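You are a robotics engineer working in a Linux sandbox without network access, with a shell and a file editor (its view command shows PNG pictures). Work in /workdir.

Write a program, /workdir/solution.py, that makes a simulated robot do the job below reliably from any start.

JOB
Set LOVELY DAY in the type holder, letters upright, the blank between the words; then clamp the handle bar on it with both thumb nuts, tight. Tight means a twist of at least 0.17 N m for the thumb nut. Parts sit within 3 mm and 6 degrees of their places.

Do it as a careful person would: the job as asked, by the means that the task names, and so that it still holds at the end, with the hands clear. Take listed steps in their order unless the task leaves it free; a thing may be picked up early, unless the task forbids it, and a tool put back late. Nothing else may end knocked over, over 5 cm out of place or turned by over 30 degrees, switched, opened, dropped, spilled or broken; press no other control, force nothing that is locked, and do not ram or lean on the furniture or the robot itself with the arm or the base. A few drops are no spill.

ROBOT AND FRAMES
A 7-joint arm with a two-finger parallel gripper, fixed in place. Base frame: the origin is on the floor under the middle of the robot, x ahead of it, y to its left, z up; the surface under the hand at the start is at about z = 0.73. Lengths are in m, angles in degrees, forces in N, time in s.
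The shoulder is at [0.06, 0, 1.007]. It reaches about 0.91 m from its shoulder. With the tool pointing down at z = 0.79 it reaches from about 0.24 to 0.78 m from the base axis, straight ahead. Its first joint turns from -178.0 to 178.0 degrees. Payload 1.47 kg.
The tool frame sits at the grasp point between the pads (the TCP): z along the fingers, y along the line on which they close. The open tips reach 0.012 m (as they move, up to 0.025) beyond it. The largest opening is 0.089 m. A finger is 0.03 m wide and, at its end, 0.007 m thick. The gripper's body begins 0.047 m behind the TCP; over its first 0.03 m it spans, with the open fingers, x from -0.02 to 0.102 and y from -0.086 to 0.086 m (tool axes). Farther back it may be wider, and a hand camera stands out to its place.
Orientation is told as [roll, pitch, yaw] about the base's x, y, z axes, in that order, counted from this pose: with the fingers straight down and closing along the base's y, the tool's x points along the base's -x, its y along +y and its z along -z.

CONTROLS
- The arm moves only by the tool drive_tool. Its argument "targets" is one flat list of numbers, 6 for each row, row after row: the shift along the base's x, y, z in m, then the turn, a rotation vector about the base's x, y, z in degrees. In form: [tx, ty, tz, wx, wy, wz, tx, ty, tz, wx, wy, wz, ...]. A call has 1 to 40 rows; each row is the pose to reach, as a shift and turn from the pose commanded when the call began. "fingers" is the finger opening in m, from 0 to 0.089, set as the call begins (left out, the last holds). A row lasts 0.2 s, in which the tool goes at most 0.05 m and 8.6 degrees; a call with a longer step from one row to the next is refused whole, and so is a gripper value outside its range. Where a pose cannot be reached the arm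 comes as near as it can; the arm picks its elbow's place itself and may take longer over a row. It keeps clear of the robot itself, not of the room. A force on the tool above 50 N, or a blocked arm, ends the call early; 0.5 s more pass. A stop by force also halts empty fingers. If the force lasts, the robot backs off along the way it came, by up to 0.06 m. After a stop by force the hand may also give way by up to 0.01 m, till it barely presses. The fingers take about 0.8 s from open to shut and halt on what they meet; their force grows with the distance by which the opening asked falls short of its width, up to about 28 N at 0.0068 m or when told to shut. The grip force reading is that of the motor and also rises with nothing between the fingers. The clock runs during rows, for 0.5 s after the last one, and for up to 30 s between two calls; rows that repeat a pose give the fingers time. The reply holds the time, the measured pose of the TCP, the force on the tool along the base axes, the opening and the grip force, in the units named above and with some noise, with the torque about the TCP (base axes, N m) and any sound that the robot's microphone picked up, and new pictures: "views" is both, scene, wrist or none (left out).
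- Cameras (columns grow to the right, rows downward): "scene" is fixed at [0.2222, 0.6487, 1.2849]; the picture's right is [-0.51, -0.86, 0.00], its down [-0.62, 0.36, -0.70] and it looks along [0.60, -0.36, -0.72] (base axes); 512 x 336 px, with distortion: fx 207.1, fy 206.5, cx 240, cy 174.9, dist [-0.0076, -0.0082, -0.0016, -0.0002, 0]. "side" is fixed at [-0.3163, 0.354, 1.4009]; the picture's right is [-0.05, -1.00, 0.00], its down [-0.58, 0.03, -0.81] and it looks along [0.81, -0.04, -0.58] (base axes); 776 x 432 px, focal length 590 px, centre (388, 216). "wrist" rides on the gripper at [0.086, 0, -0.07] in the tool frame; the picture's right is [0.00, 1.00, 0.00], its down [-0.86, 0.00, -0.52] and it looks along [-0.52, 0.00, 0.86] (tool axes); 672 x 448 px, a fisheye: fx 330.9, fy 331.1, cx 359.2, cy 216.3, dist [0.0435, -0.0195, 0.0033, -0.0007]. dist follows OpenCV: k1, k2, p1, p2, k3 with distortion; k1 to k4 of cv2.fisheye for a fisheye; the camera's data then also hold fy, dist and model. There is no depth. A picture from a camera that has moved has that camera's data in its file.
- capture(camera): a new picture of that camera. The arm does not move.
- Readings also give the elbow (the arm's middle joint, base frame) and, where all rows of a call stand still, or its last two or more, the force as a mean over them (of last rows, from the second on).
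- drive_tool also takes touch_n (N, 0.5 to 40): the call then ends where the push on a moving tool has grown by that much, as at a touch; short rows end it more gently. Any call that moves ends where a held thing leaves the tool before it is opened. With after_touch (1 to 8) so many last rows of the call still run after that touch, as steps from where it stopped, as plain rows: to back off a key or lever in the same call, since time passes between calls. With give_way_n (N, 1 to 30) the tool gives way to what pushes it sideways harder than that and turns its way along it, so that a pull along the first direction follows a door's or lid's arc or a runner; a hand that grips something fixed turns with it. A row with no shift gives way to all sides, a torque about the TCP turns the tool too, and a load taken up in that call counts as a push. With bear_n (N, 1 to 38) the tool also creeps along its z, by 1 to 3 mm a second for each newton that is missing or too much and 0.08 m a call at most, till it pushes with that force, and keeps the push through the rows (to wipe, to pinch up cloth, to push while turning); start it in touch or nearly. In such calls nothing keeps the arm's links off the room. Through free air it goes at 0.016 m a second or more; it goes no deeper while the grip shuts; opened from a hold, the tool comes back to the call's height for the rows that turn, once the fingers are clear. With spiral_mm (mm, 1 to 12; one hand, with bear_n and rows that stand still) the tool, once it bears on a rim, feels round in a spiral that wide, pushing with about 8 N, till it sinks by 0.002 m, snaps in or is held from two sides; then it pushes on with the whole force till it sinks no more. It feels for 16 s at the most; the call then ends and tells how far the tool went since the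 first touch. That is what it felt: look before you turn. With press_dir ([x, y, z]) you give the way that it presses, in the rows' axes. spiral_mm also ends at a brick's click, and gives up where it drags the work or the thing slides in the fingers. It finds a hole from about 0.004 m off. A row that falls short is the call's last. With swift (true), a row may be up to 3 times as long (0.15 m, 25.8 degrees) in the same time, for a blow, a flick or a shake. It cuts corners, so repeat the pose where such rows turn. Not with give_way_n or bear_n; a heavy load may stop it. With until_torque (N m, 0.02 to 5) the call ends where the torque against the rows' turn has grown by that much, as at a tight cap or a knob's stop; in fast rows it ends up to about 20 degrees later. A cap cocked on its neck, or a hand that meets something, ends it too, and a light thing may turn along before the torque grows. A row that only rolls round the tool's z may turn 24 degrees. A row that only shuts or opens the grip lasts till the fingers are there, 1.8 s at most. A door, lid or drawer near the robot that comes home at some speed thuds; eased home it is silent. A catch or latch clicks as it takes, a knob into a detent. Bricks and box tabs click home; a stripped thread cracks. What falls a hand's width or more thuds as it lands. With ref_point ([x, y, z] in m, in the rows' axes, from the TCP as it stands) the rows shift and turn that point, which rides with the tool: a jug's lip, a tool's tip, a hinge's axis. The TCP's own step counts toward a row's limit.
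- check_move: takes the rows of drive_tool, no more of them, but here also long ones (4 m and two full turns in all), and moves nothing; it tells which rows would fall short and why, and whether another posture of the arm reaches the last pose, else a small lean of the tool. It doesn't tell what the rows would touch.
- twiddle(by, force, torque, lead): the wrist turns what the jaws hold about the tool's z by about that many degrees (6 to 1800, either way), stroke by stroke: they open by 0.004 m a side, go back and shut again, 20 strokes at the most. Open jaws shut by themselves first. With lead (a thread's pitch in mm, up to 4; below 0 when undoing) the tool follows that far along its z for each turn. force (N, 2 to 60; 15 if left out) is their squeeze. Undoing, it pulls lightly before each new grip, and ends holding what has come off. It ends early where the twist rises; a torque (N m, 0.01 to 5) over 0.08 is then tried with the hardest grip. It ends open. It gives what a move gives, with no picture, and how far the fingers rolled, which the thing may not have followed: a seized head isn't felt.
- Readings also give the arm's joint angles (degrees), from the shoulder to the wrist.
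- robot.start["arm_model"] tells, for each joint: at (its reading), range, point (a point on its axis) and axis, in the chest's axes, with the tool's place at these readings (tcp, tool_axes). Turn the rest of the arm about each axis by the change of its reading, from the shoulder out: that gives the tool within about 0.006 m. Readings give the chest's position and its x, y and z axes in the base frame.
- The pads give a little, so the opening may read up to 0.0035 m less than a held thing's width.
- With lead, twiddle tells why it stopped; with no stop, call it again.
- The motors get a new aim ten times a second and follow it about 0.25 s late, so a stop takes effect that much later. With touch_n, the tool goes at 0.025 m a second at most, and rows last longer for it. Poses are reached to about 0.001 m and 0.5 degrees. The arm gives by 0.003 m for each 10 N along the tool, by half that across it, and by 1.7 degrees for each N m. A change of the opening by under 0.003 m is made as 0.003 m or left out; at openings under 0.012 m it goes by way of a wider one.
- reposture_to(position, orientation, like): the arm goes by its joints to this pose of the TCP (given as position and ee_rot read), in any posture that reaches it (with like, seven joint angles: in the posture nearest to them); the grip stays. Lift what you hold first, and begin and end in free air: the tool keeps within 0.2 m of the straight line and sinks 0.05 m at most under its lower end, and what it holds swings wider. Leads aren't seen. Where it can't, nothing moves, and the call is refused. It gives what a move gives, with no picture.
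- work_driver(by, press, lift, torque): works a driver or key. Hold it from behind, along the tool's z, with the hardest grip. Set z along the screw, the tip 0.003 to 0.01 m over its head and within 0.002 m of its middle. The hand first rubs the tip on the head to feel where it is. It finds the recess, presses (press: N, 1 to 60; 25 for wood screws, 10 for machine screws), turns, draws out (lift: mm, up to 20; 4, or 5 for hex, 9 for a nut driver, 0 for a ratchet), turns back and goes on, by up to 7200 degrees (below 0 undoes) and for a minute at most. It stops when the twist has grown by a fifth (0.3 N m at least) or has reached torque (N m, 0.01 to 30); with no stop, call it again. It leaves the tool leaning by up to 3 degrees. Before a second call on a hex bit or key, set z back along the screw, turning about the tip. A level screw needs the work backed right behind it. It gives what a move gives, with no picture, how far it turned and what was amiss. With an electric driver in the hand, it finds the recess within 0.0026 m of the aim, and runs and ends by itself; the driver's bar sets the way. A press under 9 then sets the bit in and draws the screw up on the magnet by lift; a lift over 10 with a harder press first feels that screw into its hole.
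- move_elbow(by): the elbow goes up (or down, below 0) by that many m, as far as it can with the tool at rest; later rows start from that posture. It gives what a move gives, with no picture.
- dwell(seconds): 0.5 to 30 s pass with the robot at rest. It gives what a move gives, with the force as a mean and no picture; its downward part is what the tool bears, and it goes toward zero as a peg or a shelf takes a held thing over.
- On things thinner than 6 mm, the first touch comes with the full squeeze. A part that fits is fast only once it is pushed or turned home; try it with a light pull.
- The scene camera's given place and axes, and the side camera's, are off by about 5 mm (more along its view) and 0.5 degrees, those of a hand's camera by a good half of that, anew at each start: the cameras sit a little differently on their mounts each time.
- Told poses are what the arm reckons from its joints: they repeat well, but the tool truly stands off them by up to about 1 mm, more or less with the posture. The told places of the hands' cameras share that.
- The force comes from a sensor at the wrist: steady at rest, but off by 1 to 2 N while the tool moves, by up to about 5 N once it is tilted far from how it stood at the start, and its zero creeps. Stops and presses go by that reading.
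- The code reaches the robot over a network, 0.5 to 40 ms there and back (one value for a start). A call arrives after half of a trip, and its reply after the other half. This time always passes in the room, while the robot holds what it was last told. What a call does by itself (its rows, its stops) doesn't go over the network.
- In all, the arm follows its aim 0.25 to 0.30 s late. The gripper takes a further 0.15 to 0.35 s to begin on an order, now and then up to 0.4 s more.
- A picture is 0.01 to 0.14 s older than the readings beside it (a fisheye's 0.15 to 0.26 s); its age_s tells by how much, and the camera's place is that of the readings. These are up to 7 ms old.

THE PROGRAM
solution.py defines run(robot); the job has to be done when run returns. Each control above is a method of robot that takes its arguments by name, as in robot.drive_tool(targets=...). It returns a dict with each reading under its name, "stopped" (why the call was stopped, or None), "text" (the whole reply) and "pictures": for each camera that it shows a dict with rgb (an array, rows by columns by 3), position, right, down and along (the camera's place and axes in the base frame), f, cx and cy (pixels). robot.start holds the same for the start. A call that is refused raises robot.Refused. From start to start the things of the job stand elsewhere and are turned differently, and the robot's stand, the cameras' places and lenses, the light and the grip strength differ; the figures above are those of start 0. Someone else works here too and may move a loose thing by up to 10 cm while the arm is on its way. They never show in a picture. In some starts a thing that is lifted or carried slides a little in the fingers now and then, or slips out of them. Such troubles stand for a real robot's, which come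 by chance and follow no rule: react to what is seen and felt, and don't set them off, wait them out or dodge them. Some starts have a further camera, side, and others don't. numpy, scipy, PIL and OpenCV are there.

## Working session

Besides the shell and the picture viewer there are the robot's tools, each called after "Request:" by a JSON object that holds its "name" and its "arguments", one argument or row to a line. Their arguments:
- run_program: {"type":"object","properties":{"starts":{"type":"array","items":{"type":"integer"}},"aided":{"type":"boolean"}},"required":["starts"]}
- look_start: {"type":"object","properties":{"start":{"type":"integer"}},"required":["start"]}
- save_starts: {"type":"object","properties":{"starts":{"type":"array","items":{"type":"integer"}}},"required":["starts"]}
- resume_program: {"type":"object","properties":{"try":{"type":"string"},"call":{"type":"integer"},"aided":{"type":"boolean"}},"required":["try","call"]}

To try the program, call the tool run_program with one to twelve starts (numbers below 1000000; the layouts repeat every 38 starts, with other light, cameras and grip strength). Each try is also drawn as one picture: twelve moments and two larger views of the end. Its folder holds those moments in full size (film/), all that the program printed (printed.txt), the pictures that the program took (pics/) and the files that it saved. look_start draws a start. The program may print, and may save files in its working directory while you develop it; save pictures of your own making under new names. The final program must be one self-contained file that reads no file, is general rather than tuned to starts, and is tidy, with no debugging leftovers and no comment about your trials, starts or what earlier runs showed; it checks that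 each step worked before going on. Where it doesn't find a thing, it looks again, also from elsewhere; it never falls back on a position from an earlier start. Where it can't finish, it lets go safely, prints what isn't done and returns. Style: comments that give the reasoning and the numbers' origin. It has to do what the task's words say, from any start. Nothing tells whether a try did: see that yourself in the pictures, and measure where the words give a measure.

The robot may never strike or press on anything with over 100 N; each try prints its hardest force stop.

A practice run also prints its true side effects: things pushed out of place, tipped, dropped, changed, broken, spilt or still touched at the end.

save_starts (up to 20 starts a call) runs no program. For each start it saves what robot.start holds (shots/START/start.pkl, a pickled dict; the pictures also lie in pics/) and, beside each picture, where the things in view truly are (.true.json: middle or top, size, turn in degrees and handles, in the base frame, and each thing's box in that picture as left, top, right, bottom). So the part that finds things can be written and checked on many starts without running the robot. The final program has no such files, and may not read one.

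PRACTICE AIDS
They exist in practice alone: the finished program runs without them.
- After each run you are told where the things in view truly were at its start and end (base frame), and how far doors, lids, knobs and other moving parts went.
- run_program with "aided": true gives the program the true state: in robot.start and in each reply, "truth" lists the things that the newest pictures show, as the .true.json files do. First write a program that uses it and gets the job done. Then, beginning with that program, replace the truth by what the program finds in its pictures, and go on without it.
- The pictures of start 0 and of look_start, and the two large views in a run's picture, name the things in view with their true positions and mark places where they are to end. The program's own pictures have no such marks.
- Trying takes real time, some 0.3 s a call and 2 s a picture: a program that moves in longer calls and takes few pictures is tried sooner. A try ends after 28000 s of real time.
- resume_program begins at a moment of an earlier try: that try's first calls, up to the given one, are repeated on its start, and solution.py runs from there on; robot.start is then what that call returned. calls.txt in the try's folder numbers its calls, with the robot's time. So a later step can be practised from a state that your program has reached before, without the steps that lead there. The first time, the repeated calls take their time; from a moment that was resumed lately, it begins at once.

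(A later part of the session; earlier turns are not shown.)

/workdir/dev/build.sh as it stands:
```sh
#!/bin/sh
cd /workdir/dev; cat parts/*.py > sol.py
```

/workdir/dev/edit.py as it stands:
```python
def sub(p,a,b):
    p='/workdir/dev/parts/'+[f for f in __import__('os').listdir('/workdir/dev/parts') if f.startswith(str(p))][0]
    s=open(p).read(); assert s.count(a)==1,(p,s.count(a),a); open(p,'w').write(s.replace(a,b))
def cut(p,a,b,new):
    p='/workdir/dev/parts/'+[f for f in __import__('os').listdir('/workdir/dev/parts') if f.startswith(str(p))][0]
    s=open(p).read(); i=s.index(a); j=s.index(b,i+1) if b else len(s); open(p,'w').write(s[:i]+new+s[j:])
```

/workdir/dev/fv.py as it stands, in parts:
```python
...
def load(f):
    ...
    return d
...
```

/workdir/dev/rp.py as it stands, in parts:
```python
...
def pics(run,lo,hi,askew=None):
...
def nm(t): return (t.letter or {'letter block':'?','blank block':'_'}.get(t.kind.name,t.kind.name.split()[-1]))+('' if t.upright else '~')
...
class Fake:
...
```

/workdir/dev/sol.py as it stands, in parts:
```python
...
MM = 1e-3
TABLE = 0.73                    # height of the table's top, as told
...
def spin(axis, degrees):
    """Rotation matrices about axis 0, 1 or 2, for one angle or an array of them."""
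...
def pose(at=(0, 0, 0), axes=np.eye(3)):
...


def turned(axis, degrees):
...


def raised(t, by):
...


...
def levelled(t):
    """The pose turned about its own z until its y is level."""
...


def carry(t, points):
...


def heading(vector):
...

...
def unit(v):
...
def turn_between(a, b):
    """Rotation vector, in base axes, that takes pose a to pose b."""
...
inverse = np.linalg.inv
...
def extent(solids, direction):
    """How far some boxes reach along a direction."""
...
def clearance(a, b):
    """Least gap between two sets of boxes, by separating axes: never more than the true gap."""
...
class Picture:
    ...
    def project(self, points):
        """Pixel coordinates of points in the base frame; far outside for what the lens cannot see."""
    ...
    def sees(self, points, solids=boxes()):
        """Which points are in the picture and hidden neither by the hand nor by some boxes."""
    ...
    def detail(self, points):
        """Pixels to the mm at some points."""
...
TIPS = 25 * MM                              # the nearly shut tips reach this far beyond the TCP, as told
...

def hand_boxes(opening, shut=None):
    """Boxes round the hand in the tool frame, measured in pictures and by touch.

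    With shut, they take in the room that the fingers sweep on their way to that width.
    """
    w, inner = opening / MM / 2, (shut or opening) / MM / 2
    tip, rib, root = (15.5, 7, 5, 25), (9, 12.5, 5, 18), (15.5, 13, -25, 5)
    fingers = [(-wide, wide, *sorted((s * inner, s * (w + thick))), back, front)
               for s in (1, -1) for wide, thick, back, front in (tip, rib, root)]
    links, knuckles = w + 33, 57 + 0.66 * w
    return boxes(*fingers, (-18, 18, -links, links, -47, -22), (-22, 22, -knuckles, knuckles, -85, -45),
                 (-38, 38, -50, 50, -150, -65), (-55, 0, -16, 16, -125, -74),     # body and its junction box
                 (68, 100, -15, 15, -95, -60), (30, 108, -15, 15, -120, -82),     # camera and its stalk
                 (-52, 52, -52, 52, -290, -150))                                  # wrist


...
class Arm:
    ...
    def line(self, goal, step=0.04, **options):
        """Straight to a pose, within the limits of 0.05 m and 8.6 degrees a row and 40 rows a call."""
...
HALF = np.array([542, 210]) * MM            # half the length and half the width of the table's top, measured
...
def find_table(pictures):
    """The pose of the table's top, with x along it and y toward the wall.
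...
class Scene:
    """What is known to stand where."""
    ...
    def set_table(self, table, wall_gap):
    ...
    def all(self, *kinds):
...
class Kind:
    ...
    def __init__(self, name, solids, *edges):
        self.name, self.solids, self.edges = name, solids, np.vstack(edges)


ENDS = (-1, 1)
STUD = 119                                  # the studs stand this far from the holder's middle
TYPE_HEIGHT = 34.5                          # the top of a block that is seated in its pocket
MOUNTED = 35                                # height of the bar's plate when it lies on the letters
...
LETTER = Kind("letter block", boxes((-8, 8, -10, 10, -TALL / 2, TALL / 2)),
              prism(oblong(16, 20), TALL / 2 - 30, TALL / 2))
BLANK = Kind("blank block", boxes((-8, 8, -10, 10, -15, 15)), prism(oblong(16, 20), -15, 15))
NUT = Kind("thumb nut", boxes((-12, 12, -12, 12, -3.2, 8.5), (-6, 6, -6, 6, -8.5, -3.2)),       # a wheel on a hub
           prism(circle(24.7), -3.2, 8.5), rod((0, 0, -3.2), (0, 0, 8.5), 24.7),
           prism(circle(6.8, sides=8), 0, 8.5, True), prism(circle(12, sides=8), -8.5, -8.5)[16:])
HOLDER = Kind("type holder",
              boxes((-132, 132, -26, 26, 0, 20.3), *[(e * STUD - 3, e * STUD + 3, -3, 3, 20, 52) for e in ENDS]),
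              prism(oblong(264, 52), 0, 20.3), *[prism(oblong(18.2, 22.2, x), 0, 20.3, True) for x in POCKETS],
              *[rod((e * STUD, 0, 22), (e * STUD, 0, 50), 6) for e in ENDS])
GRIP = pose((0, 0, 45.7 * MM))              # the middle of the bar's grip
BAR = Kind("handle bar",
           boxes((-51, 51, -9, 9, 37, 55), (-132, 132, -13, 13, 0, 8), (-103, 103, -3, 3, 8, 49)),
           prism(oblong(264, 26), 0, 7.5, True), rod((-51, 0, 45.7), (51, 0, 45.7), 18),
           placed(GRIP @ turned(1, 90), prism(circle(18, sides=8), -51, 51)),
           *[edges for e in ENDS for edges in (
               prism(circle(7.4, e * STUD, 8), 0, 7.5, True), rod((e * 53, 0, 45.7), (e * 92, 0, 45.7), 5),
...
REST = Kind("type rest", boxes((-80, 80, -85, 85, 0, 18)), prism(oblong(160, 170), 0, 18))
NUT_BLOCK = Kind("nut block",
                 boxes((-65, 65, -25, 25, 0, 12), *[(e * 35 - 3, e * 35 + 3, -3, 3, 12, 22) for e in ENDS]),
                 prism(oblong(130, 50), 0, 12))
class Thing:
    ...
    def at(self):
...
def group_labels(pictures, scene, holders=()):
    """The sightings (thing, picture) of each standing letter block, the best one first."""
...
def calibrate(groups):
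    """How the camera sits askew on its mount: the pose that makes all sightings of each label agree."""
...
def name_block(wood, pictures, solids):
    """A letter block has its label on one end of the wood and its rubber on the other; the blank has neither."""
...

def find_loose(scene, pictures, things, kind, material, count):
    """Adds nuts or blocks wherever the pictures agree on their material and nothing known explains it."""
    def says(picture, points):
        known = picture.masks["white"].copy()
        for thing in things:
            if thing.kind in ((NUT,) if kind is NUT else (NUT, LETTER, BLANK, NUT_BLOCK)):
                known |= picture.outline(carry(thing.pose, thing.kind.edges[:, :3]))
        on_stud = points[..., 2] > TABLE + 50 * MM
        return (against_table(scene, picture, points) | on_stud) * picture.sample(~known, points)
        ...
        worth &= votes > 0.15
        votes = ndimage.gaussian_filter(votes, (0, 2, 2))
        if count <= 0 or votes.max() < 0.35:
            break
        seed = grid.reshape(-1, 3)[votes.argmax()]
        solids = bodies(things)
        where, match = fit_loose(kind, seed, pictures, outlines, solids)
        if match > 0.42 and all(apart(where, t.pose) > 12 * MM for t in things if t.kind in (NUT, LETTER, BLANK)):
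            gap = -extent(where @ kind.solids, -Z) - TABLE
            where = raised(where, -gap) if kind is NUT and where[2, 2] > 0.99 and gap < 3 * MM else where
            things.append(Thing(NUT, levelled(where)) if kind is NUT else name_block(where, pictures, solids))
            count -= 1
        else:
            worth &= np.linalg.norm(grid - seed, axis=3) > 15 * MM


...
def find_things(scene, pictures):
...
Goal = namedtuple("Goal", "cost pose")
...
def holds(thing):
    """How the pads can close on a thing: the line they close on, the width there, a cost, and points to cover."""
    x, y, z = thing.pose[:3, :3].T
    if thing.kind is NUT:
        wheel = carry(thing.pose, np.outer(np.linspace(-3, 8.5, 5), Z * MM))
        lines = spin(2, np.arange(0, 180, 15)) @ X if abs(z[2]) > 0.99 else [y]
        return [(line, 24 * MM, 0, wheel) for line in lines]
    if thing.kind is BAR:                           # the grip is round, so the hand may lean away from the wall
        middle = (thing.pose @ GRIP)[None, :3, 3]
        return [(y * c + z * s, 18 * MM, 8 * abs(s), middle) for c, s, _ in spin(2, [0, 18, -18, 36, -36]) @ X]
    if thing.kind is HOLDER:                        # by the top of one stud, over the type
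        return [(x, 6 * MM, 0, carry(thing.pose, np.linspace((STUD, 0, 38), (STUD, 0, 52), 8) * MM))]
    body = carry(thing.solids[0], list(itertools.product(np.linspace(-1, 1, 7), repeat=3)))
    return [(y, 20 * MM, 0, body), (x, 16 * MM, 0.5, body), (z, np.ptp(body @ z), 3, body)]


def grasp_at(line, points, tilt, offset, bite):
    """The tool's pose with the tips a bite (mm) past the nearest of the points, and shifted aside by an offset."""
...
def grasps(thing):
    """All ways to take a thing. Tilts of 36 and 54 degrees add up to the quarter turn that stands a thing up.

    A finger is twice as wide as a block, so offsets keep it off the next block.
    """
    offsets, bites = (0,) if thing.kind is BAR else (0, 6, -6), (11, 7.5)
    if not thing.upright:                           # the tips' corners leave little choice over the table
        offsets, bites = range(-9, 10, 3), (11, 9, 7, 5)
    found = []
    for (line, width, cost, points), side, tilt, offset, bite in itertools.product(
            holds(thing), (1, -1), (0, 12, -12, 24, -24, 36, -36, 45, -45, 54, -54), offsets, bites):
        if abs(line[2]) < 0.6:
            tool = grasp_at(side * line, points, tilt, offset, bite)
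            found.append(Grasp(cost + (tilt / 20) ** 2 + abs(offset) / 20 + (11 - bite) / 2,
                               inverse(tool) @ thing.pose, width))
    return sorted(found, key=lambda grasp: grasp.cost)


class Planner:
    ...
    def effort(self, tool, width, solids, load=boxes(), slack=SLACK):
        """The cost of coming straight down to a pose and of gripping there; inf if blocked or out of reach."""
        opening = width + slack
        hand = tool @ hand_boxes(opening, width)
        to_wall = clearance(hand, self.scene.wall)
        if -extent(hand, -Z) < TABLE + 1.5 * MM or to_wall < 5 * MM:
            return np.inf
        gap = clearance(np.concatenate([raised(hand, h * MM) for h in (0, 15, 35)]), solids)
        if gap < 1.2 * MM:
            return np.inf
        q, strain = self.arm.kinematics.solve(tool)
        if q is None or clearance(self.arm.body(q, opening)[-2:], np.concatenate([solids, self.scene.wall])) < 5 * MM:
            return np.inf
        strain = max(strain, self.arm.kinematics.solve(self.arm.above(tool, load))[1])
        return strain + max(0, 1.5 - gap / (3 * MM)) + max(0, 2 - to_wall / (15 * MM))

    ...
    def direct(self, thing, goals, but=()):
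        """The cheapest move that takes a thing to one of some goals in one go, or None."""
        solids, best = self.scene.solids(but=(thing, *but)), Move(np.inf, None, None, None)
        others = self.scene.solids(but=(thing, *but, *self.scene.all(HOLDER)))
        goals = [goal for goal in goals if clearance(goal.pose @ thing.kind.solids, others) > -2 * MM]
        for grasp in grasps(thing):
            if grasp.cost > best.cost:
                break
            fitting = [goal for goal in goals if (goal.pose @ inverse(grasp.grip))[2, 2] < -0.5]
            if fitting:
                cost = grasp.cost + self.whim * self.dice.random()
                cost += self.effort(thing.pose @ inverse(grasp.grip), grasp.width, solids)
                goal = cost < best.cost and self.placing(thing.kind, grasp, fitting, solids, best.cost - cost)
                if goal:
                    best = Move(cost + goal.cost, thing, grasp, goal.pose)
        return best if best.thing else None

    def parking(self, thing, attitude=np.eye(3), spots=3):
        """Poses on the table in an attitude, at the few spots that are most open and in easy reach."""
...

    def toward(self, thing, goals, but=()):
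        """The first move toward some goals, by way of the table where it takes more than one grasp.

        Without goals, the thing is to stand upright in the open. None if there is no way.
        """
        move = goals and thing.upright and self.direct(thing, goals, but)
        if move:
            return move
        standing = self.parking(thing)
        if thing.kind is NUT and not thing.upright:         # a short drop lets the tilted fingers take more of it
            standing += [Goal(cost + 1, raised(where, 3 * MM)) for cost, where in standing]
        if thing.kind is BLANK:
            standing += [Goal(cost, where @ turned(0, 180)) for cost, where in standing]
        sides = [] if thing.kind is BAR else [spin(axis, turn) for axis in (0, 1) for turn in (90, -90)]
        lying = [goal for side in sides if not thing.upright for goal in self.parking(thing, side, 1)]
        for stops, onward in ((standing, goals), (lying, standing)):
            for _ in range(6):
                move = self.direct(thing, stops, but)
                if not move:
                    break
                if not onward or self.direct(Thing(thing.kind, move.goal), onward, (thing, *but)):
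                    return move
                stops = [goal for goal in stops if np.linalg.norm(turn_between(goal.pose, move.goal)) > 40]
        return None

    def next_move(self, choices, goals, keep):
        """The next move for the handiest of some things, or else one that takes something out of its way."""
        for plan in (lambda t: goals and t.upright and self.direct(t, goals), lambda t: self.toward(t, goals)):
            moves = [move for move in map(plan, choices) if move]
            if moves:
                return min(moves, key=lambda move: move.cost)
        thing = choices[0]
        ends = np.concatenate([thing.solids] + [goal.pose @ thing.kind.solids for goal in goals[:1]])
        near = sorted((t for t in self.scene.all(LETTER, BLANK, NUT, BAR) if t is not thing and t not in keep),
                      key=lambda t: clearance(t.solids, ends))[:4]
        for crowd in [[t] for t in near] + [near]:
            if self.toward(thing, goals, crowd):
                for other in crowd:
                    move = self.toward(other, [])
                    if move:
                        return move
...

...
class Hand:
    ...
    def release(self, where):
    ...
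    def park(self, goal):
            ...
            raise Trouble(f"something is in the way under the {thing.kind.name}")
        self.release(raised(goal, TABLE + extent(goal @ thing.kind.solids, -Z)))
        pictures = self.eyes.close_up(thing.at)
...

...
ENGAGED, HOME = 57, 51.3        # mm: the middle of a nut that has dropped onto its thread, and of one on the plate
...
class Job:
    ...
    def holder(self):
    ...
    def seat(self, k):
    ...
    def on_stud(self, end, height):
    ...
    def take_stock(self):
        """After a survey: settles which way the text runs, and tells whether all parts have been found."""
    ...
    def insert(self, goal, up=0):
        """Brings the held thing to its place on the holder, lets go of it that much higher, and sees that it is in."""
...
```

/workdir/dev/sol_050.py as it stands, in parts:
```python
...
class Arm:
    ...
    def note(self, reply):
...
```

View /workdir/runs/055_start268/film.png

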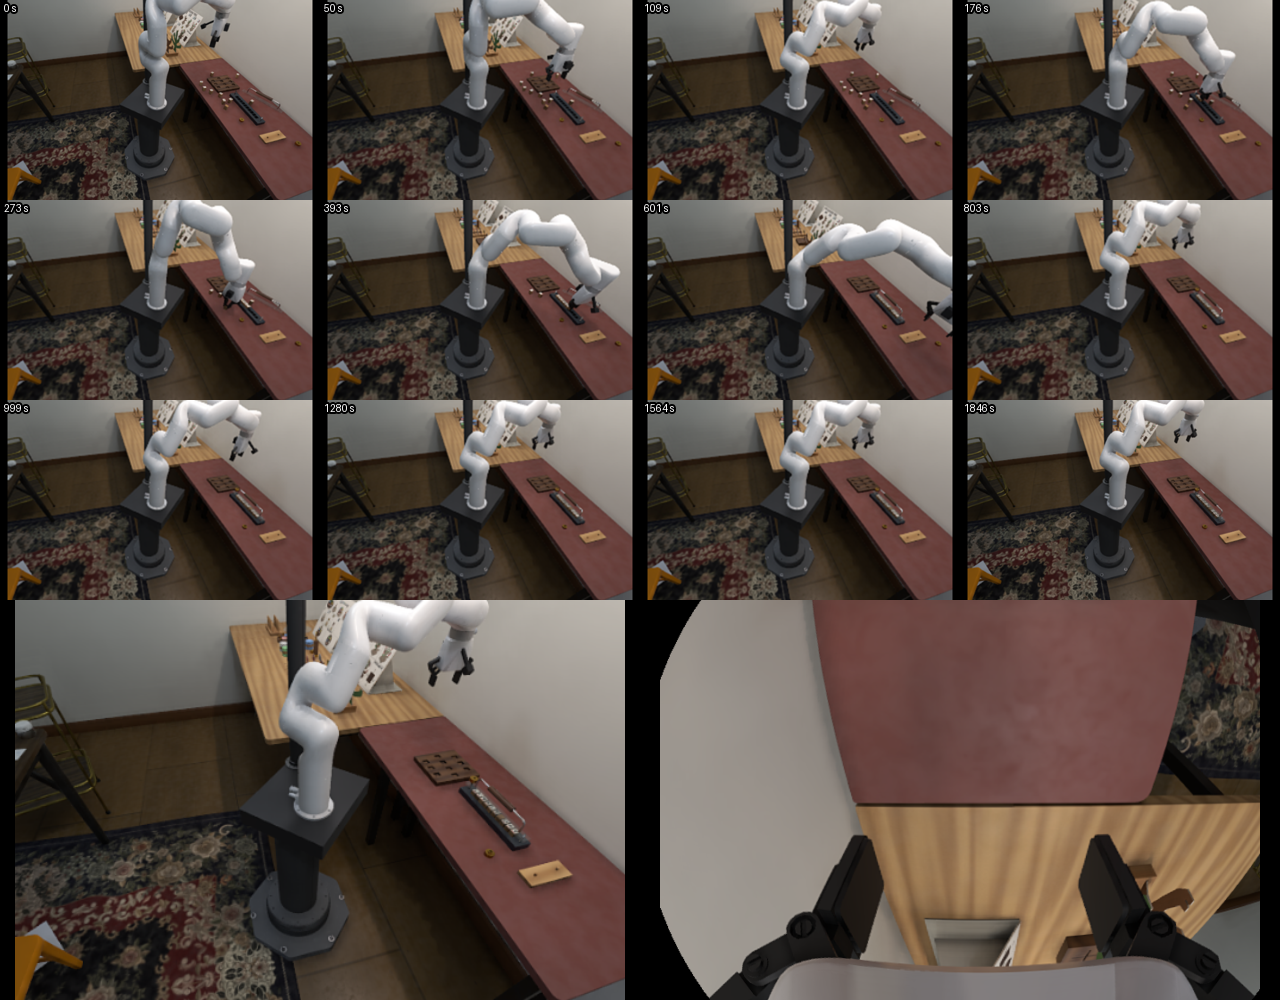

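```bash
cd /workdir/dev && export OMP_NUM_THREADS=1 OPENBLAS_NUM_THREADS=1 && cat > rq.py <<'EOF'
"""rebuild the program's state offline from the pictures of an untraced run"""
from rp import *
import os
def calib(run,lo,hi):
    f='cache/cal_%s.pkl'%run
    if not os.path.exists(f):
        P=pics(run,lo,hi,np.eye(4)); sc=Scene(); sc.set_table(find_table(P),0)
        for _ in range(2):
            a=calibrate(group_labels(P,sc))
            for p in P: p.eye=p.told@a
        pickle.dump((a,find_table(P)),open(f,'wb'))
    a,tb=pickle.load(open(f,'rb')); sc=Scene(); sc.set_table(tb,.013); return a,sc
def job_of(sc,start=3,done=2):
    job=Job(Fake(pickle.load(open('/workdir/shots/%d/start.pkl'%start,'rb'))))
    job.scene.__dict__.update(sc.__dict__); job.done=done; print('stock',job.take_stock()); return job
def show(T): print([(nm(t),(t.at/MM).round(1).tolist(),round(float(np.degrees(np.arccos(t.pose[2,2]))))) for t in T if t.kind is not LETTER or not t.upright],''.join(nm(t) for t in T if t.kind is LETTER))
EOF
cat > q11.py <<'EOF'
from rq import *
run='055_start268'
a,sc=calib(run,15,57)
P=pics(run,356,392,a); sc.things=find_things(sc,P); show(sc.things)
pickle.dump([(t.kind.name,t.pose,t.letter) for t in sc.things],open('cache/things268.pkl','wb'))
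ims=[]
for n in (337,342,346,400,407):
    ims.append(np.array(Image.open(f'/workdir/runs/{run}/pics/{n}_wrist.png').convert('RGB').resize((420,280))))
nut=[t for t in sc.all(NUT) if t.at[2]<0.77][0]
crops=[]
for p in sorted(P,key=lambda p:-p.sees(nut.at[None])[0]*p.detail(nut.at))[:2]:
    u,v=p.project(nut.at).astype(int); c=np.pad(p.rgb,((50,50),(50,50),(0,0)))[v+50-46:v+50+47,u+50-35:u+50+35]; crops.append(cv2.resize(c,(210,280),interpolation=cv2.INTER_CUBIC))
ims.append(np.hstack(crops))
Image.fromarray(np.vstack([np.hstack(ims[:3]),np.hstack(ims[3:])])).save('v268.png')
EOF
python3 q11.py; sed -n '326,415p' ../runs/055_start268/calls.txt | awk '{printf "%s:%s:%s ",$1,$2,substr($4,1,3)}'
```

```text
[('holder', [553.8, 245.8, 730.0], 0), ('rest', [373.7, 426.8, 730.0], 0), ('block', [710.1, 90.1, 730.0], 0), ('bar', [554.2, 246.1, 765.0], 0), ('nut', [825.3, 105.8, 738.5], 0), ('nut~', [572.3, 88.2, 736.8], 180)] YVOADEL
326:581.8:dri 327:583.1:rep 328:584.3:rep 329:585.6:dri 330:587.8:rep 331:589.9:dri 332:591.5:rep 333:592.9:dri 334:595.2:rep 335:597.3:dri 336:599.0:rep 337:600.6:rep 338:602.1:rep 339:603.6:rep 340:605.0:dri 341:606.8:rep 342:608.1:dri 343:609.4:rep 344:610.7:dri 345:612.0:rep 346:613.3:dri 347:614.7:rep 348:616.1:dri 349:647.7:dri 350:649.4:rep 351:650.9:rep 352:652.4:rep 353:653.9:rep 354:655.4:rep 355:656.8:dri 356:661.6:dri 357:662.8:dri 358:664.8:dri 359:666.3:rep 360:667.7:rep 361:669.3:rep 362:670.7:dri 363:673.3:dri 364:674.9:dri 365:675.6:dri 366:676.4:dri 367:677.9:dri 368:678.7:dri 369:679.4:dri 370:681.2:dri 371:682.4:dri 372:683.7:dri 373:685.1:dri 374:708.4:dri 375:709.7:dri 376:711.2:rep 377:713.4:rep 378:715.6:dri 379:716.9:rep 380:718.3:rep 381:719.7:dri 382:720.9:rep 383:722.3:dri 384:724.5:rep 385:726.6:dri 386:728.6:rep 387:730.8:dri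 388:732.6:rep 389:734.1:rep 390:735.5:dri 391:736.9:rep 392:738.1:rep 393:739.4:dri 394:740.8:rep 395:742.1:dri 396:744.4:rep 397:746.5:dri 398:748.8:rep 399:751.0:dri 400:752.7:rep 401:754.2:rep 402:755.8:rep 403:757.3:rep 404:758.6:dri 405:760.3:rep 406:761.6:dri 407:763.7:rep 408:765.8:dri 409:767.2:rep 410:768.6:dri 411:770.6:rep 412:772.7:dri 413:803.5:dri 414:804.2:dri 415:806.7:rep Traceback (most recent call last):
  File "/workdir/dev/q11.py", line 11, in <module>
    for p in sorted(P,key=lambda p:-p.sees(nut.at[None])[0]*p.detail(nut.at))[:2]:
             ~~~~~~^^^^^^^^^^^^^^^^^^^^^^^^^^^^^^^^^^^^^^^^^^^^^^^^^^^^^^^^^^
  File "/workdir/dev/q11.py", line 11, in <lambda>
    for p in sorted(P,key=lambda p:-p.sees(nut.at[None])[0]*p.detail(nut.at))[:2]:
                                   ^^^^^^^^^^^^^^^^^^^^^^^^
TypeError: The numpy boolean negative, the `-` operator, is not supported, use the `~` operator or the logical_not function instead.
```

View /workdir/dev/v268.png

```text
The path /workdir/dev/v268.png does not exist. Please provide a valid path.
```

```bash
cd /workdir/dev && export OMP_NUM_THREADS=1 OPENBLAS_NUM_THREADS=1 && cat > q12.py <<'EOF'
from rq import *
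run='055_start268'
a,sc=calib(run,15,57)
P=pics(run,424,460,a); sc.things=find_things(sc,P); show(sc.things)
pickle.dump([(t.kind.name,t.pose,t.letter) for t in sc.things],open('cache/things268.pkl','wb'))
nut=[t for t in sc.all(NUT) if t.at[2]<0.77][0]
crops=[]
for p in sorted(P,key=lambda p:-float(p.sees(nut.at[None])[0])*p.detail(nut.at))[:4]:
    u,v=p.project(nut.at).astype(int); c=np.pad(p.rgb,((50,50),(50,50),(0,0)))[v+20:v+80,u+20:u+80]; crops.append(cv2.resize(c,(240,240),interpolation=cv2.INTER_CUBIC))
Image.fromarray(np.hstack(crops)).save('v268.png')
job=job_of(sc); pl=job.planner
solids=job.scene.solids(but=(nut,))
ok={}
for g in grasps(nut):
    tool=nut.pose@inverse(g.grip)
    e=pl.effort(tool,g.width,solids)
    t=round(np.degrees(np.arccos(-tool[2,2])))
    if np.isfinite(e): ok.setdefault(t,[]).append((g.cost+e,g.grip[:3,3]/MM))
print({t:(len(v),min(v,key=lambda x:x[0])) for t,v in ok.items()})
sides=[spin(axis, turn) for axis in (0, 1) for turn in (90, -90)]
lying=[goal for side in sides for goal in pl.parking(nut, side, 1)]
m=pl.direct(nut,lying); print('to lying',m and m.cost)
standing=pl.parking(nut); standing+=[Goal(c+1,raised(w,3*MM)) for c,w in standing]
for g in lying[::5]:
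    m=pl.direct(Thing(NUT,g.pose),standing,(nut,)); m2=pl.direct(Thing(NUT,levelled(g.pose)),standing,(nut,)); print('lying->standing',m and round(m.cost,1),m2 and round(m2.cost,1))
EOF
python3 q12.py
```

```text
[('holder', [553.6, 245.8, 730.0], 0), ('rest', [373.5, 426.8, 730.0], 0), ('block', [709.7, 90.3, 730.0], 0), ('bar', [553.9, 246.4, 765.0], 0), ('nut~', [572.5, 88.0, 736.9], 180), ('nut', [470.1, 329.6, 787.3], 0)] VOYADEL
stock True
{0: (336, (np.float64(2.5487332800542744), array([ 0.,  0., 21.]))), 12: (225, (np.float64(3.7993129848151317), array([ 9.03,  0.  , 20.93]))), 24: (44, (np.float64(5.588719028136924), array([ 9.64,  0.  , 22.74])))}
to lying None
lying->standing None 14.7
lying->standing None None
lying->standing None 14.3
lying->standing None 14.0
lying->standing None 13.8
lying->standing None None
lying->standing 14.0 14.0
lying->standing 13.8 13.8
lying->standing 14.1 14.1
lying->standing None None
```

View /workdir/dev/v268.png

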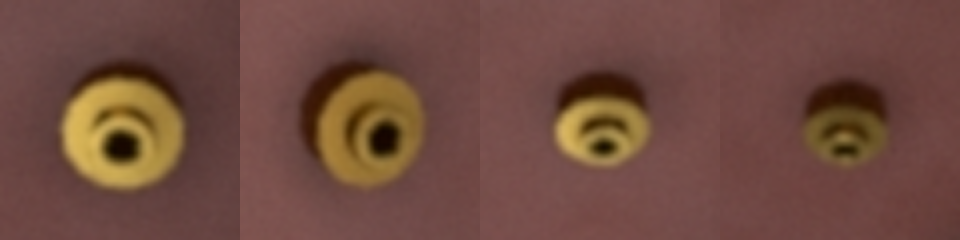

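```bash
cd /workdir/dev; nproc; export OMP_NUM_THREADS=1 OPENBLAS_NUM_THREADS=1 && cat > q13.py <<'EOF'
"""planner test: a dropped part in each attitude at random spots; follow the chain of moves"""
from rq import *
from multiprocessing import Pool
ATT={'nut inv':(NUT,spin(0,180)),'nut rim':(NUT,spin(1,90)),'nut lean':(NUT,spin(1,40)),
     'let inv':(LETTER,spin(0,180)),'let x':(LETTER,spin(0,90)),'let y':(LETTER,spin(1,90)),'blank x':(BLANK,spin(0,90)),'bar side':(BAR,spin(0,85))}
def one(arg):
    name,seed=arg; kind,att=ATT[name]; dice=np.random.default_rng(seed)
    a,sc=calib('055_start268',15,57)
    T=[Thing(KINDS[k],w,l) for k,w,l in pickle.load(open('cache/things268.pkl','rb'))]
    sc.things=[t for t in T if t.kind in (HOLDER,REST,NUT_BLOCK) or (kind is NUT and t.kind is BAR)]
    job=Job(Fake(pickle.load(open('/workdir/shots/2/start.pkl','rb')))); job.scene.__dict__.update(sc.__dict__); sc=job.scene
    while True:
        xy=[dice.uniform(-.4,.4),dice.uniform(-.19,.2),0]; at=carry(sc.table,xy); R=spin(2,dice.uniform(0,360))@att
        low=8.5*MM*np.cos(np.radians(40))+6*MM*np.sin(np.radians(40)) if name=='nut lean' else extent(pose(axes=R)@kind.solids,-Z)
        w=pose(at+low*Z,R); w=levelled(w) if kind is NUT else w
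        t=Thing(kind,w,None)
        if clearance(t.solids,sc.solids()[1:])>5*MM and clearance(t.solids,sc.wall)>5*MM and .28<np.hypot(*at[:2])<.8: break
    sc.things.append(t)
    goals={NUT:lambda:[Goal(0,job.on_stud(1,ENGAGED)@turned(2,k)) for k in range(0,360,20)],
           BAR:lambda:[Goal(0,raised(job.holder.pose,MOUNTED*MM)@turned(2,k)) for k in (0,180)]}.get(kind,lambda:[Goal(0,job.seat(4))])()
    log=[];t0=time.process_time()
    for _ in range(6):
        try: m=job.planner.next_move([t],goals,[x for x in sc.things if x is not t])
        except Trouble: log.append('FAIL'); break
        tilt=lambda p:round(np.degrees(np.arccos(-(p@inverse(m.grasp.grip))[2,2])))
        if any(m.goal is g.pose for g in goals): log.append('ok'); break
        drop=-extent(m.goal@kind.solids,-Z)-TABLE
        log.append('%d/%d>%d%s'%(tilt(t.pose),tilt(m.goal),round(np.degrees(np.arccos(np.clip(m.goal[2,2],-1,1)))),'+%d'%round(drop/MM) if drop>MM else ''))
        t.pose=raised(m.goal,-drop)
        if kind is NUT and not abs(t.pose[2,2])>.99: t.pose=levelled(t.pose)
        if kind is BLANK and t.pose[2,2]<-.9: t.pose=t.pose@turned(0,180)
        if kind is BAR and t.pose[2,2]>.8: t.pose=pose([*t.at[:2],TABLE],spin(2,heading(t.pose[:3,0])))
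    return name,seed,round((HALF[1]+.013-xy[1])/MM),round(np.hypot(*at[:2]),2),' '.join(log),round(time.process_time()-t0)
if __name__=='__main__':
    n=int(sys.argv[1]); names=sys.argv[2:] or list(ATT)
    R=Pool(int(os.environ.get('J',4))).map(one,[(k,s) for k in names for s in range(n)],1)
    for k in names:
        r=[x for x in R if x[0]==k]; bad=[x for x in r if not x[4].endswith('ok')]
        print(k,'%d/%d'%(len(r)-len(bad),len(r)),'cpu max',max(x[5] for x in r),dict(Counter(x[4] for x in r if x not in bad).most_common(4)),'bad(seed,wall mm,reach)',[(x[1],x[2],float(x[3]),x[4][:-4]) for x in bad][:10])
EOF
ls ../shots/2/start.pkl && time timeout 560 python3 q13.py 12
```

```text
2
../shots/2/start.pkl
nut inv 0/12 cpu max 26 {} bad(seed,wall mm,reach) [(0, 308, 0.56, ''), (1, 42, 0.77, ''), (2, 179, 0.64, ''), (3, 321, 0.51, ''), (4, 214, 0.78, ''), (5, 392, 0.41, ''), (6, 279, 0.55, ''), (7, 63, 0.78, ''), (8, 28, 0.77, ''), (9, 134, 0.77, '')]
nut rim 9/12 cpu max 13 {'0/0>90 54/36>0+3 ok': 4, '54/36>0+3 ok': 4, '12/12>90 54/36>0+3 ok': 1} bad(seed,wall mm,reach) [(6, 279, 0.55, ''), (8, 28, 0.77, ''), (11, 218, 0.6, '')]
nut lean 9/12 cpu max 11 {'0/40>0 ok': 6, '12/38>90 54/36>0+3 ok': 1, '12/52>0 ok': 1, '12/28>0 ok': 1} bad(seed,wall mm,reach) [(6, 279, 0.55, ''), (8, 28, 0.77, ''), (11, 218, 0.6, '')]
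let inv 12/12 cpu max 20 {'36/54>90 36/54>0 ok': 9, '54/36>90 36/54>0 ok': 3} bad(seed,wall mm,reach) []
let x 12/12 cpu max 7 {'36/54>0 ok': 9, '24/24>90 36/54>0 ok': 2, '12/12>90 36/54>0 ok': 1} bad(seed,wall mm,reach) []
let y 12/12 cpu max 7 {'36/54>0 ok': 5, '0/0>90 36/54>0 ok': 4, '12/12>90 45/45>0 ok': 1, '0/0>90 45/45>0 ok': 1} bad(seed,wall mm,reach) []
blank x 12/12 cpu max 21 {'36/54>0 ok': 9, '24/24>90 36/54>0 ok': 2, '12/12>90 36/54>0 ok': 1} bad(seed,wall mm,reach) []
bar side 0/12 cpu max 0 {} bad(seed,wall mm,reach) [(0, 96, 0.74, ''), (1, 106, 0.69, ''), (2, 398, 0.43, ''), (3, 321, 0.51, ''), (4, 345, 0.6, ''), (5, 392, 0.41, ''), (6, 393, 0.43, ''), (7, 412, 0.39, ''), (8, 337, 0.47, ''), (9, 89, 0.75, '')]
real	6m42.052s
user	13m5.208s
sys	0m1.570s
```

```bash
cd /workdir/dev && cp -r parts parts_050 && cat > /tmp/e3.py <<'EOF'
import sys; sys.path.insert(0,'/workdir/dev')
from edit import *
sub(65,'''        lines = spin(2, np.arange(0, 180, 15)) @ X if abs(z[2]) > 0.99 else [y]
        return [(line, 24 * MM, 0, wheel) for line in lines]
    if thing.kind is BAR:                           # the grip is round, so the hand may lean away from the wall
        middle = (thing.pose @ GRIP)[None, :3, 3]
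        return [(y * c + z * s, 18 * MM, 8 * abs(s), middle) for c, s, _ in spin(2, [0, 18, -18, 36, -36]) @ X]
''','''        if abs(z[2]) > 0.99:
            return [(line, 24 * MM, 0, wheel) for line in spin(2, np.arange(0, 180, 15)) @ y]
        across = unit(np.cross(y, Z))               # a poor hold, but it gets a tipped nut out of a corner
        width = extent(thing.solids, across) + extent(thing.solids, -across)
        return [(y, 24 * MM, 0, wheel), (across, width, 6, thing.at[None])]
    if thing.kind is BAR:                           # the grip is round, so the hand may lean away from the wall
        lines = [y * c + z * s for c, s, _ in spin(2, np.arange(-90, 90, 18)) @ X]
        return [(line, 18 * MM, 8 * abs(line[2]), (thing.pose @ GRIP)[None, :3, 3]) for line in lines]
''')
sub(65,"offsets, bites = range(-9, 10, 3), (11, 9, 7, 5)","offsets, bites = range(-12, 13, 3), (11, 9, 7, 5)")
sub(65,'''        for grasp in grasps(thing):
            if grasp.cost > best.cost:
                break
            fitting = [goal for goal in goals if (goal.pose @ inverse(grasp.grip))[2, 2] < -0.5]
''','''        ups = np.reshape([goal.pose[2, :3] for goal in goals], (-1, 3))
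        lean = np.radians(70 if thing.kind is BAR and not thing.upright else 60)        # the most for the hand
        for grasp in grasps(thing):
            if grasp.cost > best.cost:
                break
            fitting = list(itertools.compress(goals, ups @ grasp.grip[2, :3] < -np.cos(lean)))
''')
cut(65,"    def toward(self","    def next_move",'''    def stages(self, thing, goals):
        """Pairs of stops on the table and of what is to be reached from there, the most direct ones first."""
        def stops(attitudes, spots=1):
            drops = (0, 3, 6) if thing.kind is NUT and not thing.upright else (0,)      # tilted tips reach below a nut
            return [Goal(cost + drop / 3, raised(where, drop * MM)) for attitude in attitudes
                    for cost, where in self.parking(thing, attitude, spots) for drop in drops]

        standing = stops(spin(0, [0, 180] if thing.kind is BLANK else [0]), 3)
        yield standing, goals
        if thing.upright:
            return
        if thing.kind is BAR:               # the hand can't turn it all the way, but it rights itself from 35 degrees
            nearer = stops(spin(0, [22, -22]), 3)
            yield nearer, []
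        else:
            nearer = stops([spin(axis, turn) for axis in (0, 1) for turn in (90, -90)])
            yield nearer, standing
        yield stops([thing.pose[:3, :3]]), standing + nearer

    def toward(self, thing, goals, but=()):
        """The first move toward some goals, by way of the table where it takes more than one grasp.

        Without goals, the thing is to stand upright in the open. None if there is no way.
        """
        move = goals and thing.upright and self.direct(thing, goals, but)
        if move:
            return move
        for stops, onward in self.stages(thing, goals):
            for _ in range(6):
                move = self.direct(thing, stops, but)
                if not move:
                    break
                landed = raised(move.goal, TABLE + extent(move.goal @ thing.kind.solids, -Z))
                if not onward or self.direct(Thing(thing.kind, landed), onward, (thing, *but)):
                    return move
                stops = [goal for goal in stops if np.linalg.norm(turn_between(goal.pose, move.goal)) > 40]
        return None

''')
sub(65,"                landed = raised(move.goal, TABLE + extent(move.goal @ thing.kind.solids, -Z))\n                if not onward or self.direct(Thing(thing.kind, landed), onward, (thing, *but)):",
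       "                if not onward or self.direct(Thing(thing.kind, thing.kind.on_table(move.goal)), onward, (thing, *but)):")
sub(50,'''        self.name, self.solids, self.edges = name, solids, np.vstack(edges)
''','''        self.name, self.solids, self.edges = name, solids, np.vstack(edges)

    def on_table(self, where):
        """A pose shifted up or down until the part rests on the table."""
        return raised(where, TABLE + extent(where @ self.solids, -Z))
''')
sub(70,"self.release(raised(goal, TABLE + extent(goal @ thing.kind.solids, -Z)))","self.release(thing.kind.on_table(goal))")
sub(60,'''            gap = -extent(where @ kind.solids, -Z) - TABLE
            where = raised(where, -gap) if kind is NUT and where[2, 2] > 0.99 and gap < 3 * MM else where
            things.append(Thing(NUT, levelled(where)) if kind is NUT else name_block(where, pictures, solids))
''','''            things.append(Thing(NUT, settle_nut(where)) if kind is NUT else name_block(where, pictures, solids))
''')
sub(60,'''def find_loose(scene''','''def settle_nut(where):
    """A nut is round, so its y is taken level. Its fitted height is 2 mm in doubt, which the table's is not."""
    where = levelled(where)
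    lying = NUT.on_table(where)
    return lying if where[2, 3] < lying[2, 3] + 3 * MM else where


def find_loose(scene''')
EOF
python3 /tmp/e3.py && sh build.sh
export OMP_NUM_THREADS=1 OPENBLAS_NUM_THREADS=1; sed -i "s/spin(0,85)/spin(0,96)/" q13.py; time J=2 timeout 570 python3 q13.py 12 'nut inv' 'nut rim' 'nut lean'
```

```text
real	9m30.021s
user	0m0.527s
sys	0m0.108s
```

```bash
cd /workdir/dev && pkill -f q13.py; export OMP_NUM_THREADS=1 OPENBLAS_NUM_THREADS=1; cat > q14.py <<'EOF'
import cProfile,pstats,sys
from q13 import *
pr=cProfile.Profile(); pr.enable(); print(one((sys.argv[1],int(sys.argv[2])))); pr.disable()
pstats.Stats(pr).sort_stats('cumtime').print_stats(12)
EOF
timeout 280 python3 q14.py 'nut inv' 0 2>&1 | grep -v "^$" | cut -c1-130 | head -18 & timeout 280 python3 q14.py 'nut rim' 6 2>&1 | grep -v "^$" | cut -c1-130 | head -18; wait
```

```text
('nut rim', 6, 279, np.float64(0.55), '0/0>90 36/54>0+6 ok', 14)
         11021834 function calls (11021824 primitive calls) in 14.488 seconds
   Ordered by: cumulative time
   List reduced from 289 to 12 due to restriction <12>
   ncalls  tottime  percall  cumtime  percall filename:lineno(function)
        1    0.001    0.001   14.494   14.494 /workdir/dev/q13.py:6(one)
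        3    0.000    0.000   14.264    4.755 /workdir/dev/sol.py:1119(next_move)
        6    0.083    0.014   13.625    2.271 /workdir/dev/sol.py:1040(direct)
        2    0.000    0.000   13.240    6.620 /workdir/dev/sol.py:1101(toward)
    14262    0.142    0.000   11.324    0.001 /workdir/dev/sol.py:1012(effort)
      159    0.100    0.001    9.418    0.059 /workdir/dev/sol.py:1028(placing)
    15483    0.119    0.000    5.010    0.000 /workdir/dev/sol.py:241(hand_boxes)
    16590    0.810    0.000    4.941    0.000 /workdir/dev/sol.py:101(boxes)
    19257    1.058    0.000    4.573    0.000 /workdir/dev/sol.py:113(clearance)
   754737    1.960    0.000    1.960    0.000 {method 'reduce' of 'numpy.ufunc' objects}
     1218    0.132    0.000    1.817    0.001 /workdir/dev/sol.py:312(solve)
('nut inv', 0, 308, np.float64(0.56), 'FAIL', 184)
         183966302 function calls (183966292 primitive calls) in 184.605 seconds
   Ordered by: cumulative time
   List reduced from 287 to 12 due to restriction <12>
   ncalls  tottime  percall  cumtime  percall filename:lineno(function)
        1    0.001    0.001  184.719  184.719 /workdir/dev/q13.py:6(one)
        1    0.000    0.000  184.523  184.523 /workdir/dev/sol.py:1119(next_move)
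        2    0.001    0.000  184.522   92.261 /workdir/dev/sol.py:1101(toward)
       28    1.956    0.070  183.588    6.557 /workdir/dev/sol.py:1040(direct)
   218768    1.502    0.000  140.815    0.001 /workdir/dev/sol.py:1012(effort)
     4150    0.816    0.000   82.853    0.020 /workdir/dev/sol.py:1028(placing)
   239567    1.537    0.000   63.763    0.000 /workdir/dev/sol.py:241(hand_boxes)
   241778   10.076    0.000   61.989    0.000 /workdir/dev/sol.py:101(boxes)
   250572   10.115    0.000   45.438    0.000 /workdir/dev/sol.py:113(clearance)
       28    1.625    0.058   35.539    1.269 /workdir/dev/sol.py:986(grasps)
   266112    5.994    0.000   29.747    0.000 /workdir/dev/sol.py:976(grasp_at)
```

```bash
cd /workdir/dev && export OMP_NUM_THREADS=1 OPENBLAS_NUM_THREADS=1; cat > /tmp/e4.py <<'EOF'
import sys; sys.path.insert(0,'/workdir/dev')
from edit import *
sub(30,"def hand_boxes(","@functools.lru_cache(256)\ndef hand_boxes(")
sub(65,'''        to_wall = clearance(hand, self.scene.wall)
        if -extent(hand, -Z) < TABLE + 1.5 * MM or to_wall < 5 * MM:
            return np.inf
''','''        if -extent(hand, -Z) < TABLE + 1.5 * MM:
            return np.inf
        to_wall = clearance(hand, self.scene.wall)
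        if to_wall < 5 * MM:
            return np.inf
''')
EOF
python3 /tmp/e4.py; sh build.sh; cat > q15.py <<'EOF'
from rq import *
nut=Thing(NUT,NUT.on_table(pose((.5,.2,0),spin(0,180))))
wheel=holds(nut)[0][3]
for tilt in (36,-36,45,-45,54,-54,60,-60):
  out=[]
  for off in range(-15,16,3):
    for bite in (11,9,7,5):
        tool=grasp_at(Y,wheel,tilt,off,bite); h=tool@hand_boxes(.032,.024)
        lows=[(-extent(h[k:k+1],-Z)-TABLE)/MM for k in range(len(h))]
        if min(lows)<1.5: continue
        r=pose(nut.at,spin(1,-90*np.sign(tilt)))@pose(-nut.at); g=NUT.on_table(r@nut.pose); h2=g@inverse(nut.pose)@h
        l2=[(-extent(h2[k:k+1],-Z)-TABLE)/MM for k in range(len(h))]
        pts=carry(inverse(tool),carry(nut.pose,np.outer(np.linspace(-3.2,8.5,118),Z*MM)))
        cov=((pts[:,2]<TIPS)&(abs(pts[:,0])<.015)).sum()/10
        out.append((round(1.5-min(l2),1),int(np.argmin(l2)),off,bite,float(cov),round(min(lows),1)))
  tool=grasp_at(Y,wheel,tilt,9*np.sign(tilt),5); h=tool@hand_boxes(.032,.024)
  print(tilt,'drop,box,off,bite,cover,low',[tuple(map(float,o)) for o in sorted(out)[:3]], np.round([(-extent(h[k:k+1],-Z)-TABLE)/MM for k in range(len(h))]) if not out else '')
EOF
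python3 q15.py
```

```text
36 drop,box,off,bite,cover,low [(29.3, 10.0, 9.0, 5.0, 6.4, 2.6), (31.7, 10.0, 12.0, 5.0, 6.4, 4.4), (32.2, 10.0, 12.0, 7.0, 8.9, 2.3)] 
-36 drop,box,off,bite,cover,low [(10.9, 0.0, -9.0, 5.0, 6.4, 2.6), (13.3, 0.0, -12.0, 5.0, 6.4, 4.4), (13.8, 0.0, -12.0, 7.0, 8.9, 2.3)] 
45 drop,box,off,bite,cover,low [(8.9, 0.0, 9.0, 5.0, 7.3, 1.9), (11.0, 0.0, 12.0, 5.0, 7.3, 4.1), (11.7, 0.0, 12.0, 7.0, 8.8, 1.9)] 
-45 drop,box,off,bite,cover,low [(8.9, 0.0, -9.0, 5.0, 7.3, 1.9), (11.0, 0.0, -12.0, 5.0, 7.3, 4.1), (11.7, 0.0, -12.0, 7.0, 8.8, 1.9)] 
54 drop,box,off,bite,cover,low [(8.3, 0.0, 12.0, 5.0, 6.8, 3.8), (10.1, 0.0, 15.0, 5.0, 3.1, 6.3), (10.4, 0.0, 15.0, 7.0, 6.0, 3.2)] 
-54 drop,box,off,bite,cover,low [] [  1.  11.  13.   1.  11.  13.  27.  37.  36.  72. -17. -11.  75.]
60 drop,box,off,bite,cover,low [(5.7, 0.0, 12.0, 5.0, 8.0, 2.7), (7.2, 0.0, 15.0, 5.0, 4.6, 5.3), (8.3, 0.0, 15.0, 7.0, 6.0, 3.3)] 
-60 drop,box,off,bite,cover,low [] [  0.   9.  10.   0.   9.  10.  21.  30.  26.  63. -31. -26.  56.]
```

```bash
cd /workdir/dev && export OMP_NUM_THREADS=1 OPENBLAS_NUM_THREADS=1; cat > /tmp/e5.py <<'EOF'
import sys; sys.path.insert(0,'/workdir/dev')
from edit import *
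sub(65,"drops = (0, 3, 6) if thing.kind is NUT and not thing.upright else (0,)      # tilted tips reach below a nut",
       "drops = (0, 3, 6, 9) if thing.kind is NUT and not thing.upright else (0,)   # tilted tips reach below a nut")
EOF
python3 /tmp/e5.py; sh build.sh; time J=2 timeout 560 python3 q13.py 8 'nut inv' 'nut lean'; pkill -f q13.py
```

```text
nut inv 8/8 cpu max 63 {'45/45>90+9 36/54>0+6 ok': 4, '45/45>90+9 45/45>0+9 ok': 1, '12/12>180 45/45>90+9 36/54>0+6 ok': 1, '0/0>180 45/45>90+9 45/45>0+9 ok': 1} bad(seed,wall mm,reach) []
nut lean 8/8 cpu max 21 {'0/40>0 ok': 4, '12/38>90 36/54>0+6 ok': 1, '12/52>0 ok': 1, '0/0>40 0/40>0 ok': 1} bad(seed,wall mm,reach) []
real	1m59.904s
user	3m43.323s
sys	0m0.368s
```

```bash
cd /workdir/dev && cat > /tmp/e6.py <<'EOF'
import sys; sys.path.insert(0,'/workdir/dev')
from edit import *
sub(65,"Goal(cost + drop / 3, raised","Goal(cost + drop ** 2 / 6, raised")
EOF
python3 /tmp/e6.py; sh build.sh; cat > resume2.py <<'EOF'
"""dev: go on with the job in a resumed (untraced) try; needs shots/START/start.pkl and cache/cal_RUN.pkl (rq.calib)"""
from resume import *
def prepared(robot,run,start,done):
    st=pickle.load(open('/workdir/shots/%d/start.pkl'%start,'rb'))
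    class Rb:
        start=st
        def __getattr__(s,k): return getattr(robot,k)
    job=Job(Rb()); job.arm.note(robot.start); job.arm.aim=job.arm.at; job.done=done
    job.eyes.askew,tb=pickle.load(open('/workdir/dev/cache/cal_%s.pkl'%run,'rb')); job.scene.set_table(tb,.013)
    return job
def finish(robot,job):
    sol.Job=lambda r:job; sol.run(robot)
EOF
cat > ../solution.py <<'EOF'
import sys; sys.path.insert(0,'/workdir/dev')
from resume2 import *
def run(robot):
    finish(robot,prepared(robot,'055_start268',268,2))
EOF
sed -n 1,45p trace.py | cut -c1-170
```

```text
"""dev only: logs what the job does to trace.txt in the run's folder"""
import sys,pickle,time,os; sys.path.insert(0,'/workdir/dev')
import numpy as np
def install(sol,keep=False):
    from scipy.spatial.transform import Rotation
    S=sol
    np.set_printoptions(precision=1,suppress=True,linewidth=220,floatmode='fixed')
    G={}
    out=open('trace.txt','w')
    def clock(): return G['J'].arm.reply['clock']
    def say(*a): print('%5.0f'%clock(),*a,file=out,flush=True)
    def nm(t): return t.letter or {'letter block':'?','blank block':'_'}.get(t.kind.name,t.kind.name.split()[-1])
    def tilt(t): return np.degrees(np.arccos(np.clip(-t[2,2],-1,1)))
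    def err(thing,where):
        tr=G['J'].arm.reply.get('truth')
        if not tr: return ''
        c=[t for t in tr if t['name']==thing.kind.name and 'centre' in t]
        if not c: return ''
        z={'type holder':.026,'handle bar':.0273}.get(thing.kind.name,0)
        p=S.carry(where,(0,0,z))
        t=min(c,key=lambda t:np.linalg.norm(np.array(t['centre'])-p))
        dy=(S.heading(where[:3,0])-t.get('yaw',0)+90)%180-90
        return 'ERR %s yaw %.0f tilt %s/%.0f'%((p-t['centre'])*1e3,dy if thing.kind is not S.NUT else 0,t.get('tilt'),np.degrees(np.arccos(np.clip(where[2,2],-1,1))))
    def wrapm(cls,name,after=None,before=None):
        if not hasattr(cls,name): return
        f=getattr(cls,name)
        def g(self,*a,**k):
            c=before(self,*a,**k) if before else None
            r=f(self,*a,**k)
            if after: after(self,r,c,*a,**k)
            return r
        setattr(cls,name,g)
    def inited(s,r,c,robot):
        G.update(J=s)
        if keep: pickle.dump(robot.start,open('start.pkl','wb'))
    wrapm(S.Job,'__init__',inited)
    _jump=S.Arm.swing
    def jump(self,q):
        q0=np.array(self.reply['joint angles'])
        try: return _jump(self,q)
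        except self.robot.Refused as e:
            say('   REFUSED',q0,np.array(self.reply['joint angles']),np.array(q),str(e)[:150]); raise
    S.Arm.swing=jump
    wrapm(S.Arm,'travel',lambda s,r,c,g:r or say('   NOWAY',np.array(s.reply['joint angles']),s.kinematics.solve(g),g[:3].ravel().round(3).tolist()))
    def driven(s,r,c,poses,**k):
```

Request:
{"name": "save_starts", "arguments": {
  "starts": [268]
}}

```text
shots/268: start.pkl, pics/000_scene.true.json, pics/000_wrist.true.json, pics/000_side.true.json
```

Request:
{"name": "resume_program", "arguments": {
  "try": "055_start268",
  "call": 374,
  "aided": true
}}

```text
start 268: the program ran to its end; ended at 1309 s after 385 calls; force stops 0; side effects: none; picture: runs/057_start268/film.png
truly, at the start (base frame, m): type holder middle [0.553, 0.246, 0.756], turned -45.0 degrees; letter block middle [0.39, 0.275, 0.747], turned 58.0 degrees; letter block middle [0.326, 0.277, 0.747], turned -40.0 degrees; letter block middle [0.273, 0.492, 0.747], turned -27.0 degrees; blank block middle [0.447, 0.181, 0.745], turned 69.0 degrees; letter block middle [0.276, 0.286, 0.747], turned -55.0 degrees; letter block middle [0.576, 0.304, 0.747], turned 153.0 degrees; letter block middle [0.422, 0.22, 0.747], turned 25.0 degrees; letter block middle [0.456, 0.251, 0.747], turned -34.0 degrees; letter block middle [0.239, 0.335, 0.747], turned 103.0 degrees; letter block middle [0.446, 0.568, 0.747], turned -161.0 degrees; handle bar middle [0.634, 0.376, 0.757], turned -22.0 degrees; thumb nut middle [0.547, 0.126, 0.738], turned 136.0 degrees; thumb nut middle [0.824, 0.106, 0.738], turned -174.0 degrees; type rest middle [0.373, 0.426, 0.739], turned -45.0 degrees
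truly, at the end (base frame, m): type holder middle [0.552, 0.244, 0.756], turned -46.0 degrees; letter block middle [0.601, 0.195, 0.748], turned -46.0 degrees; letter block middle [0.614, 0.18, 0.748], turned -46.0 degrees; letter block middle [0.531, 0.266, 0.748], turned -46.0 degrees; blank block middle [0.572, 0.223, 0.749], turned -46.0 degrees; letter block middle [0.489, 0.309, 0.748], turned -46.0 degrees; letter block middle [0.587, 0.209, 0.748], turned -46.0 degrees; letter block middle [0.504, 0.295, 0.748], turned -46.0 degrees; letter block middle [0.559, 0.237, 0.748], turned -46.0 degrees; letter block middle [0.517, 0.281, 0.748], turned -46.0 degrees; letter block middle [0.545, 0.251, 0.748], turned -46.0 degrees; handle bar middle [0.552, 0.245, 0.792], turned 134.0 degrees; thumb nut middle [0.634, 0.16, 0.781], turned -164.0 degrees; thumb nut middle [0.47, 0.329, 0.781], turned 32.0 degrees; type rest middle [0.373, 0.426, 0.739], turned -45.0 degrees; nut block middle [0.709, 0.09, 0.741], turned -45.0 degrees
Done: the type is set and clamped.
```

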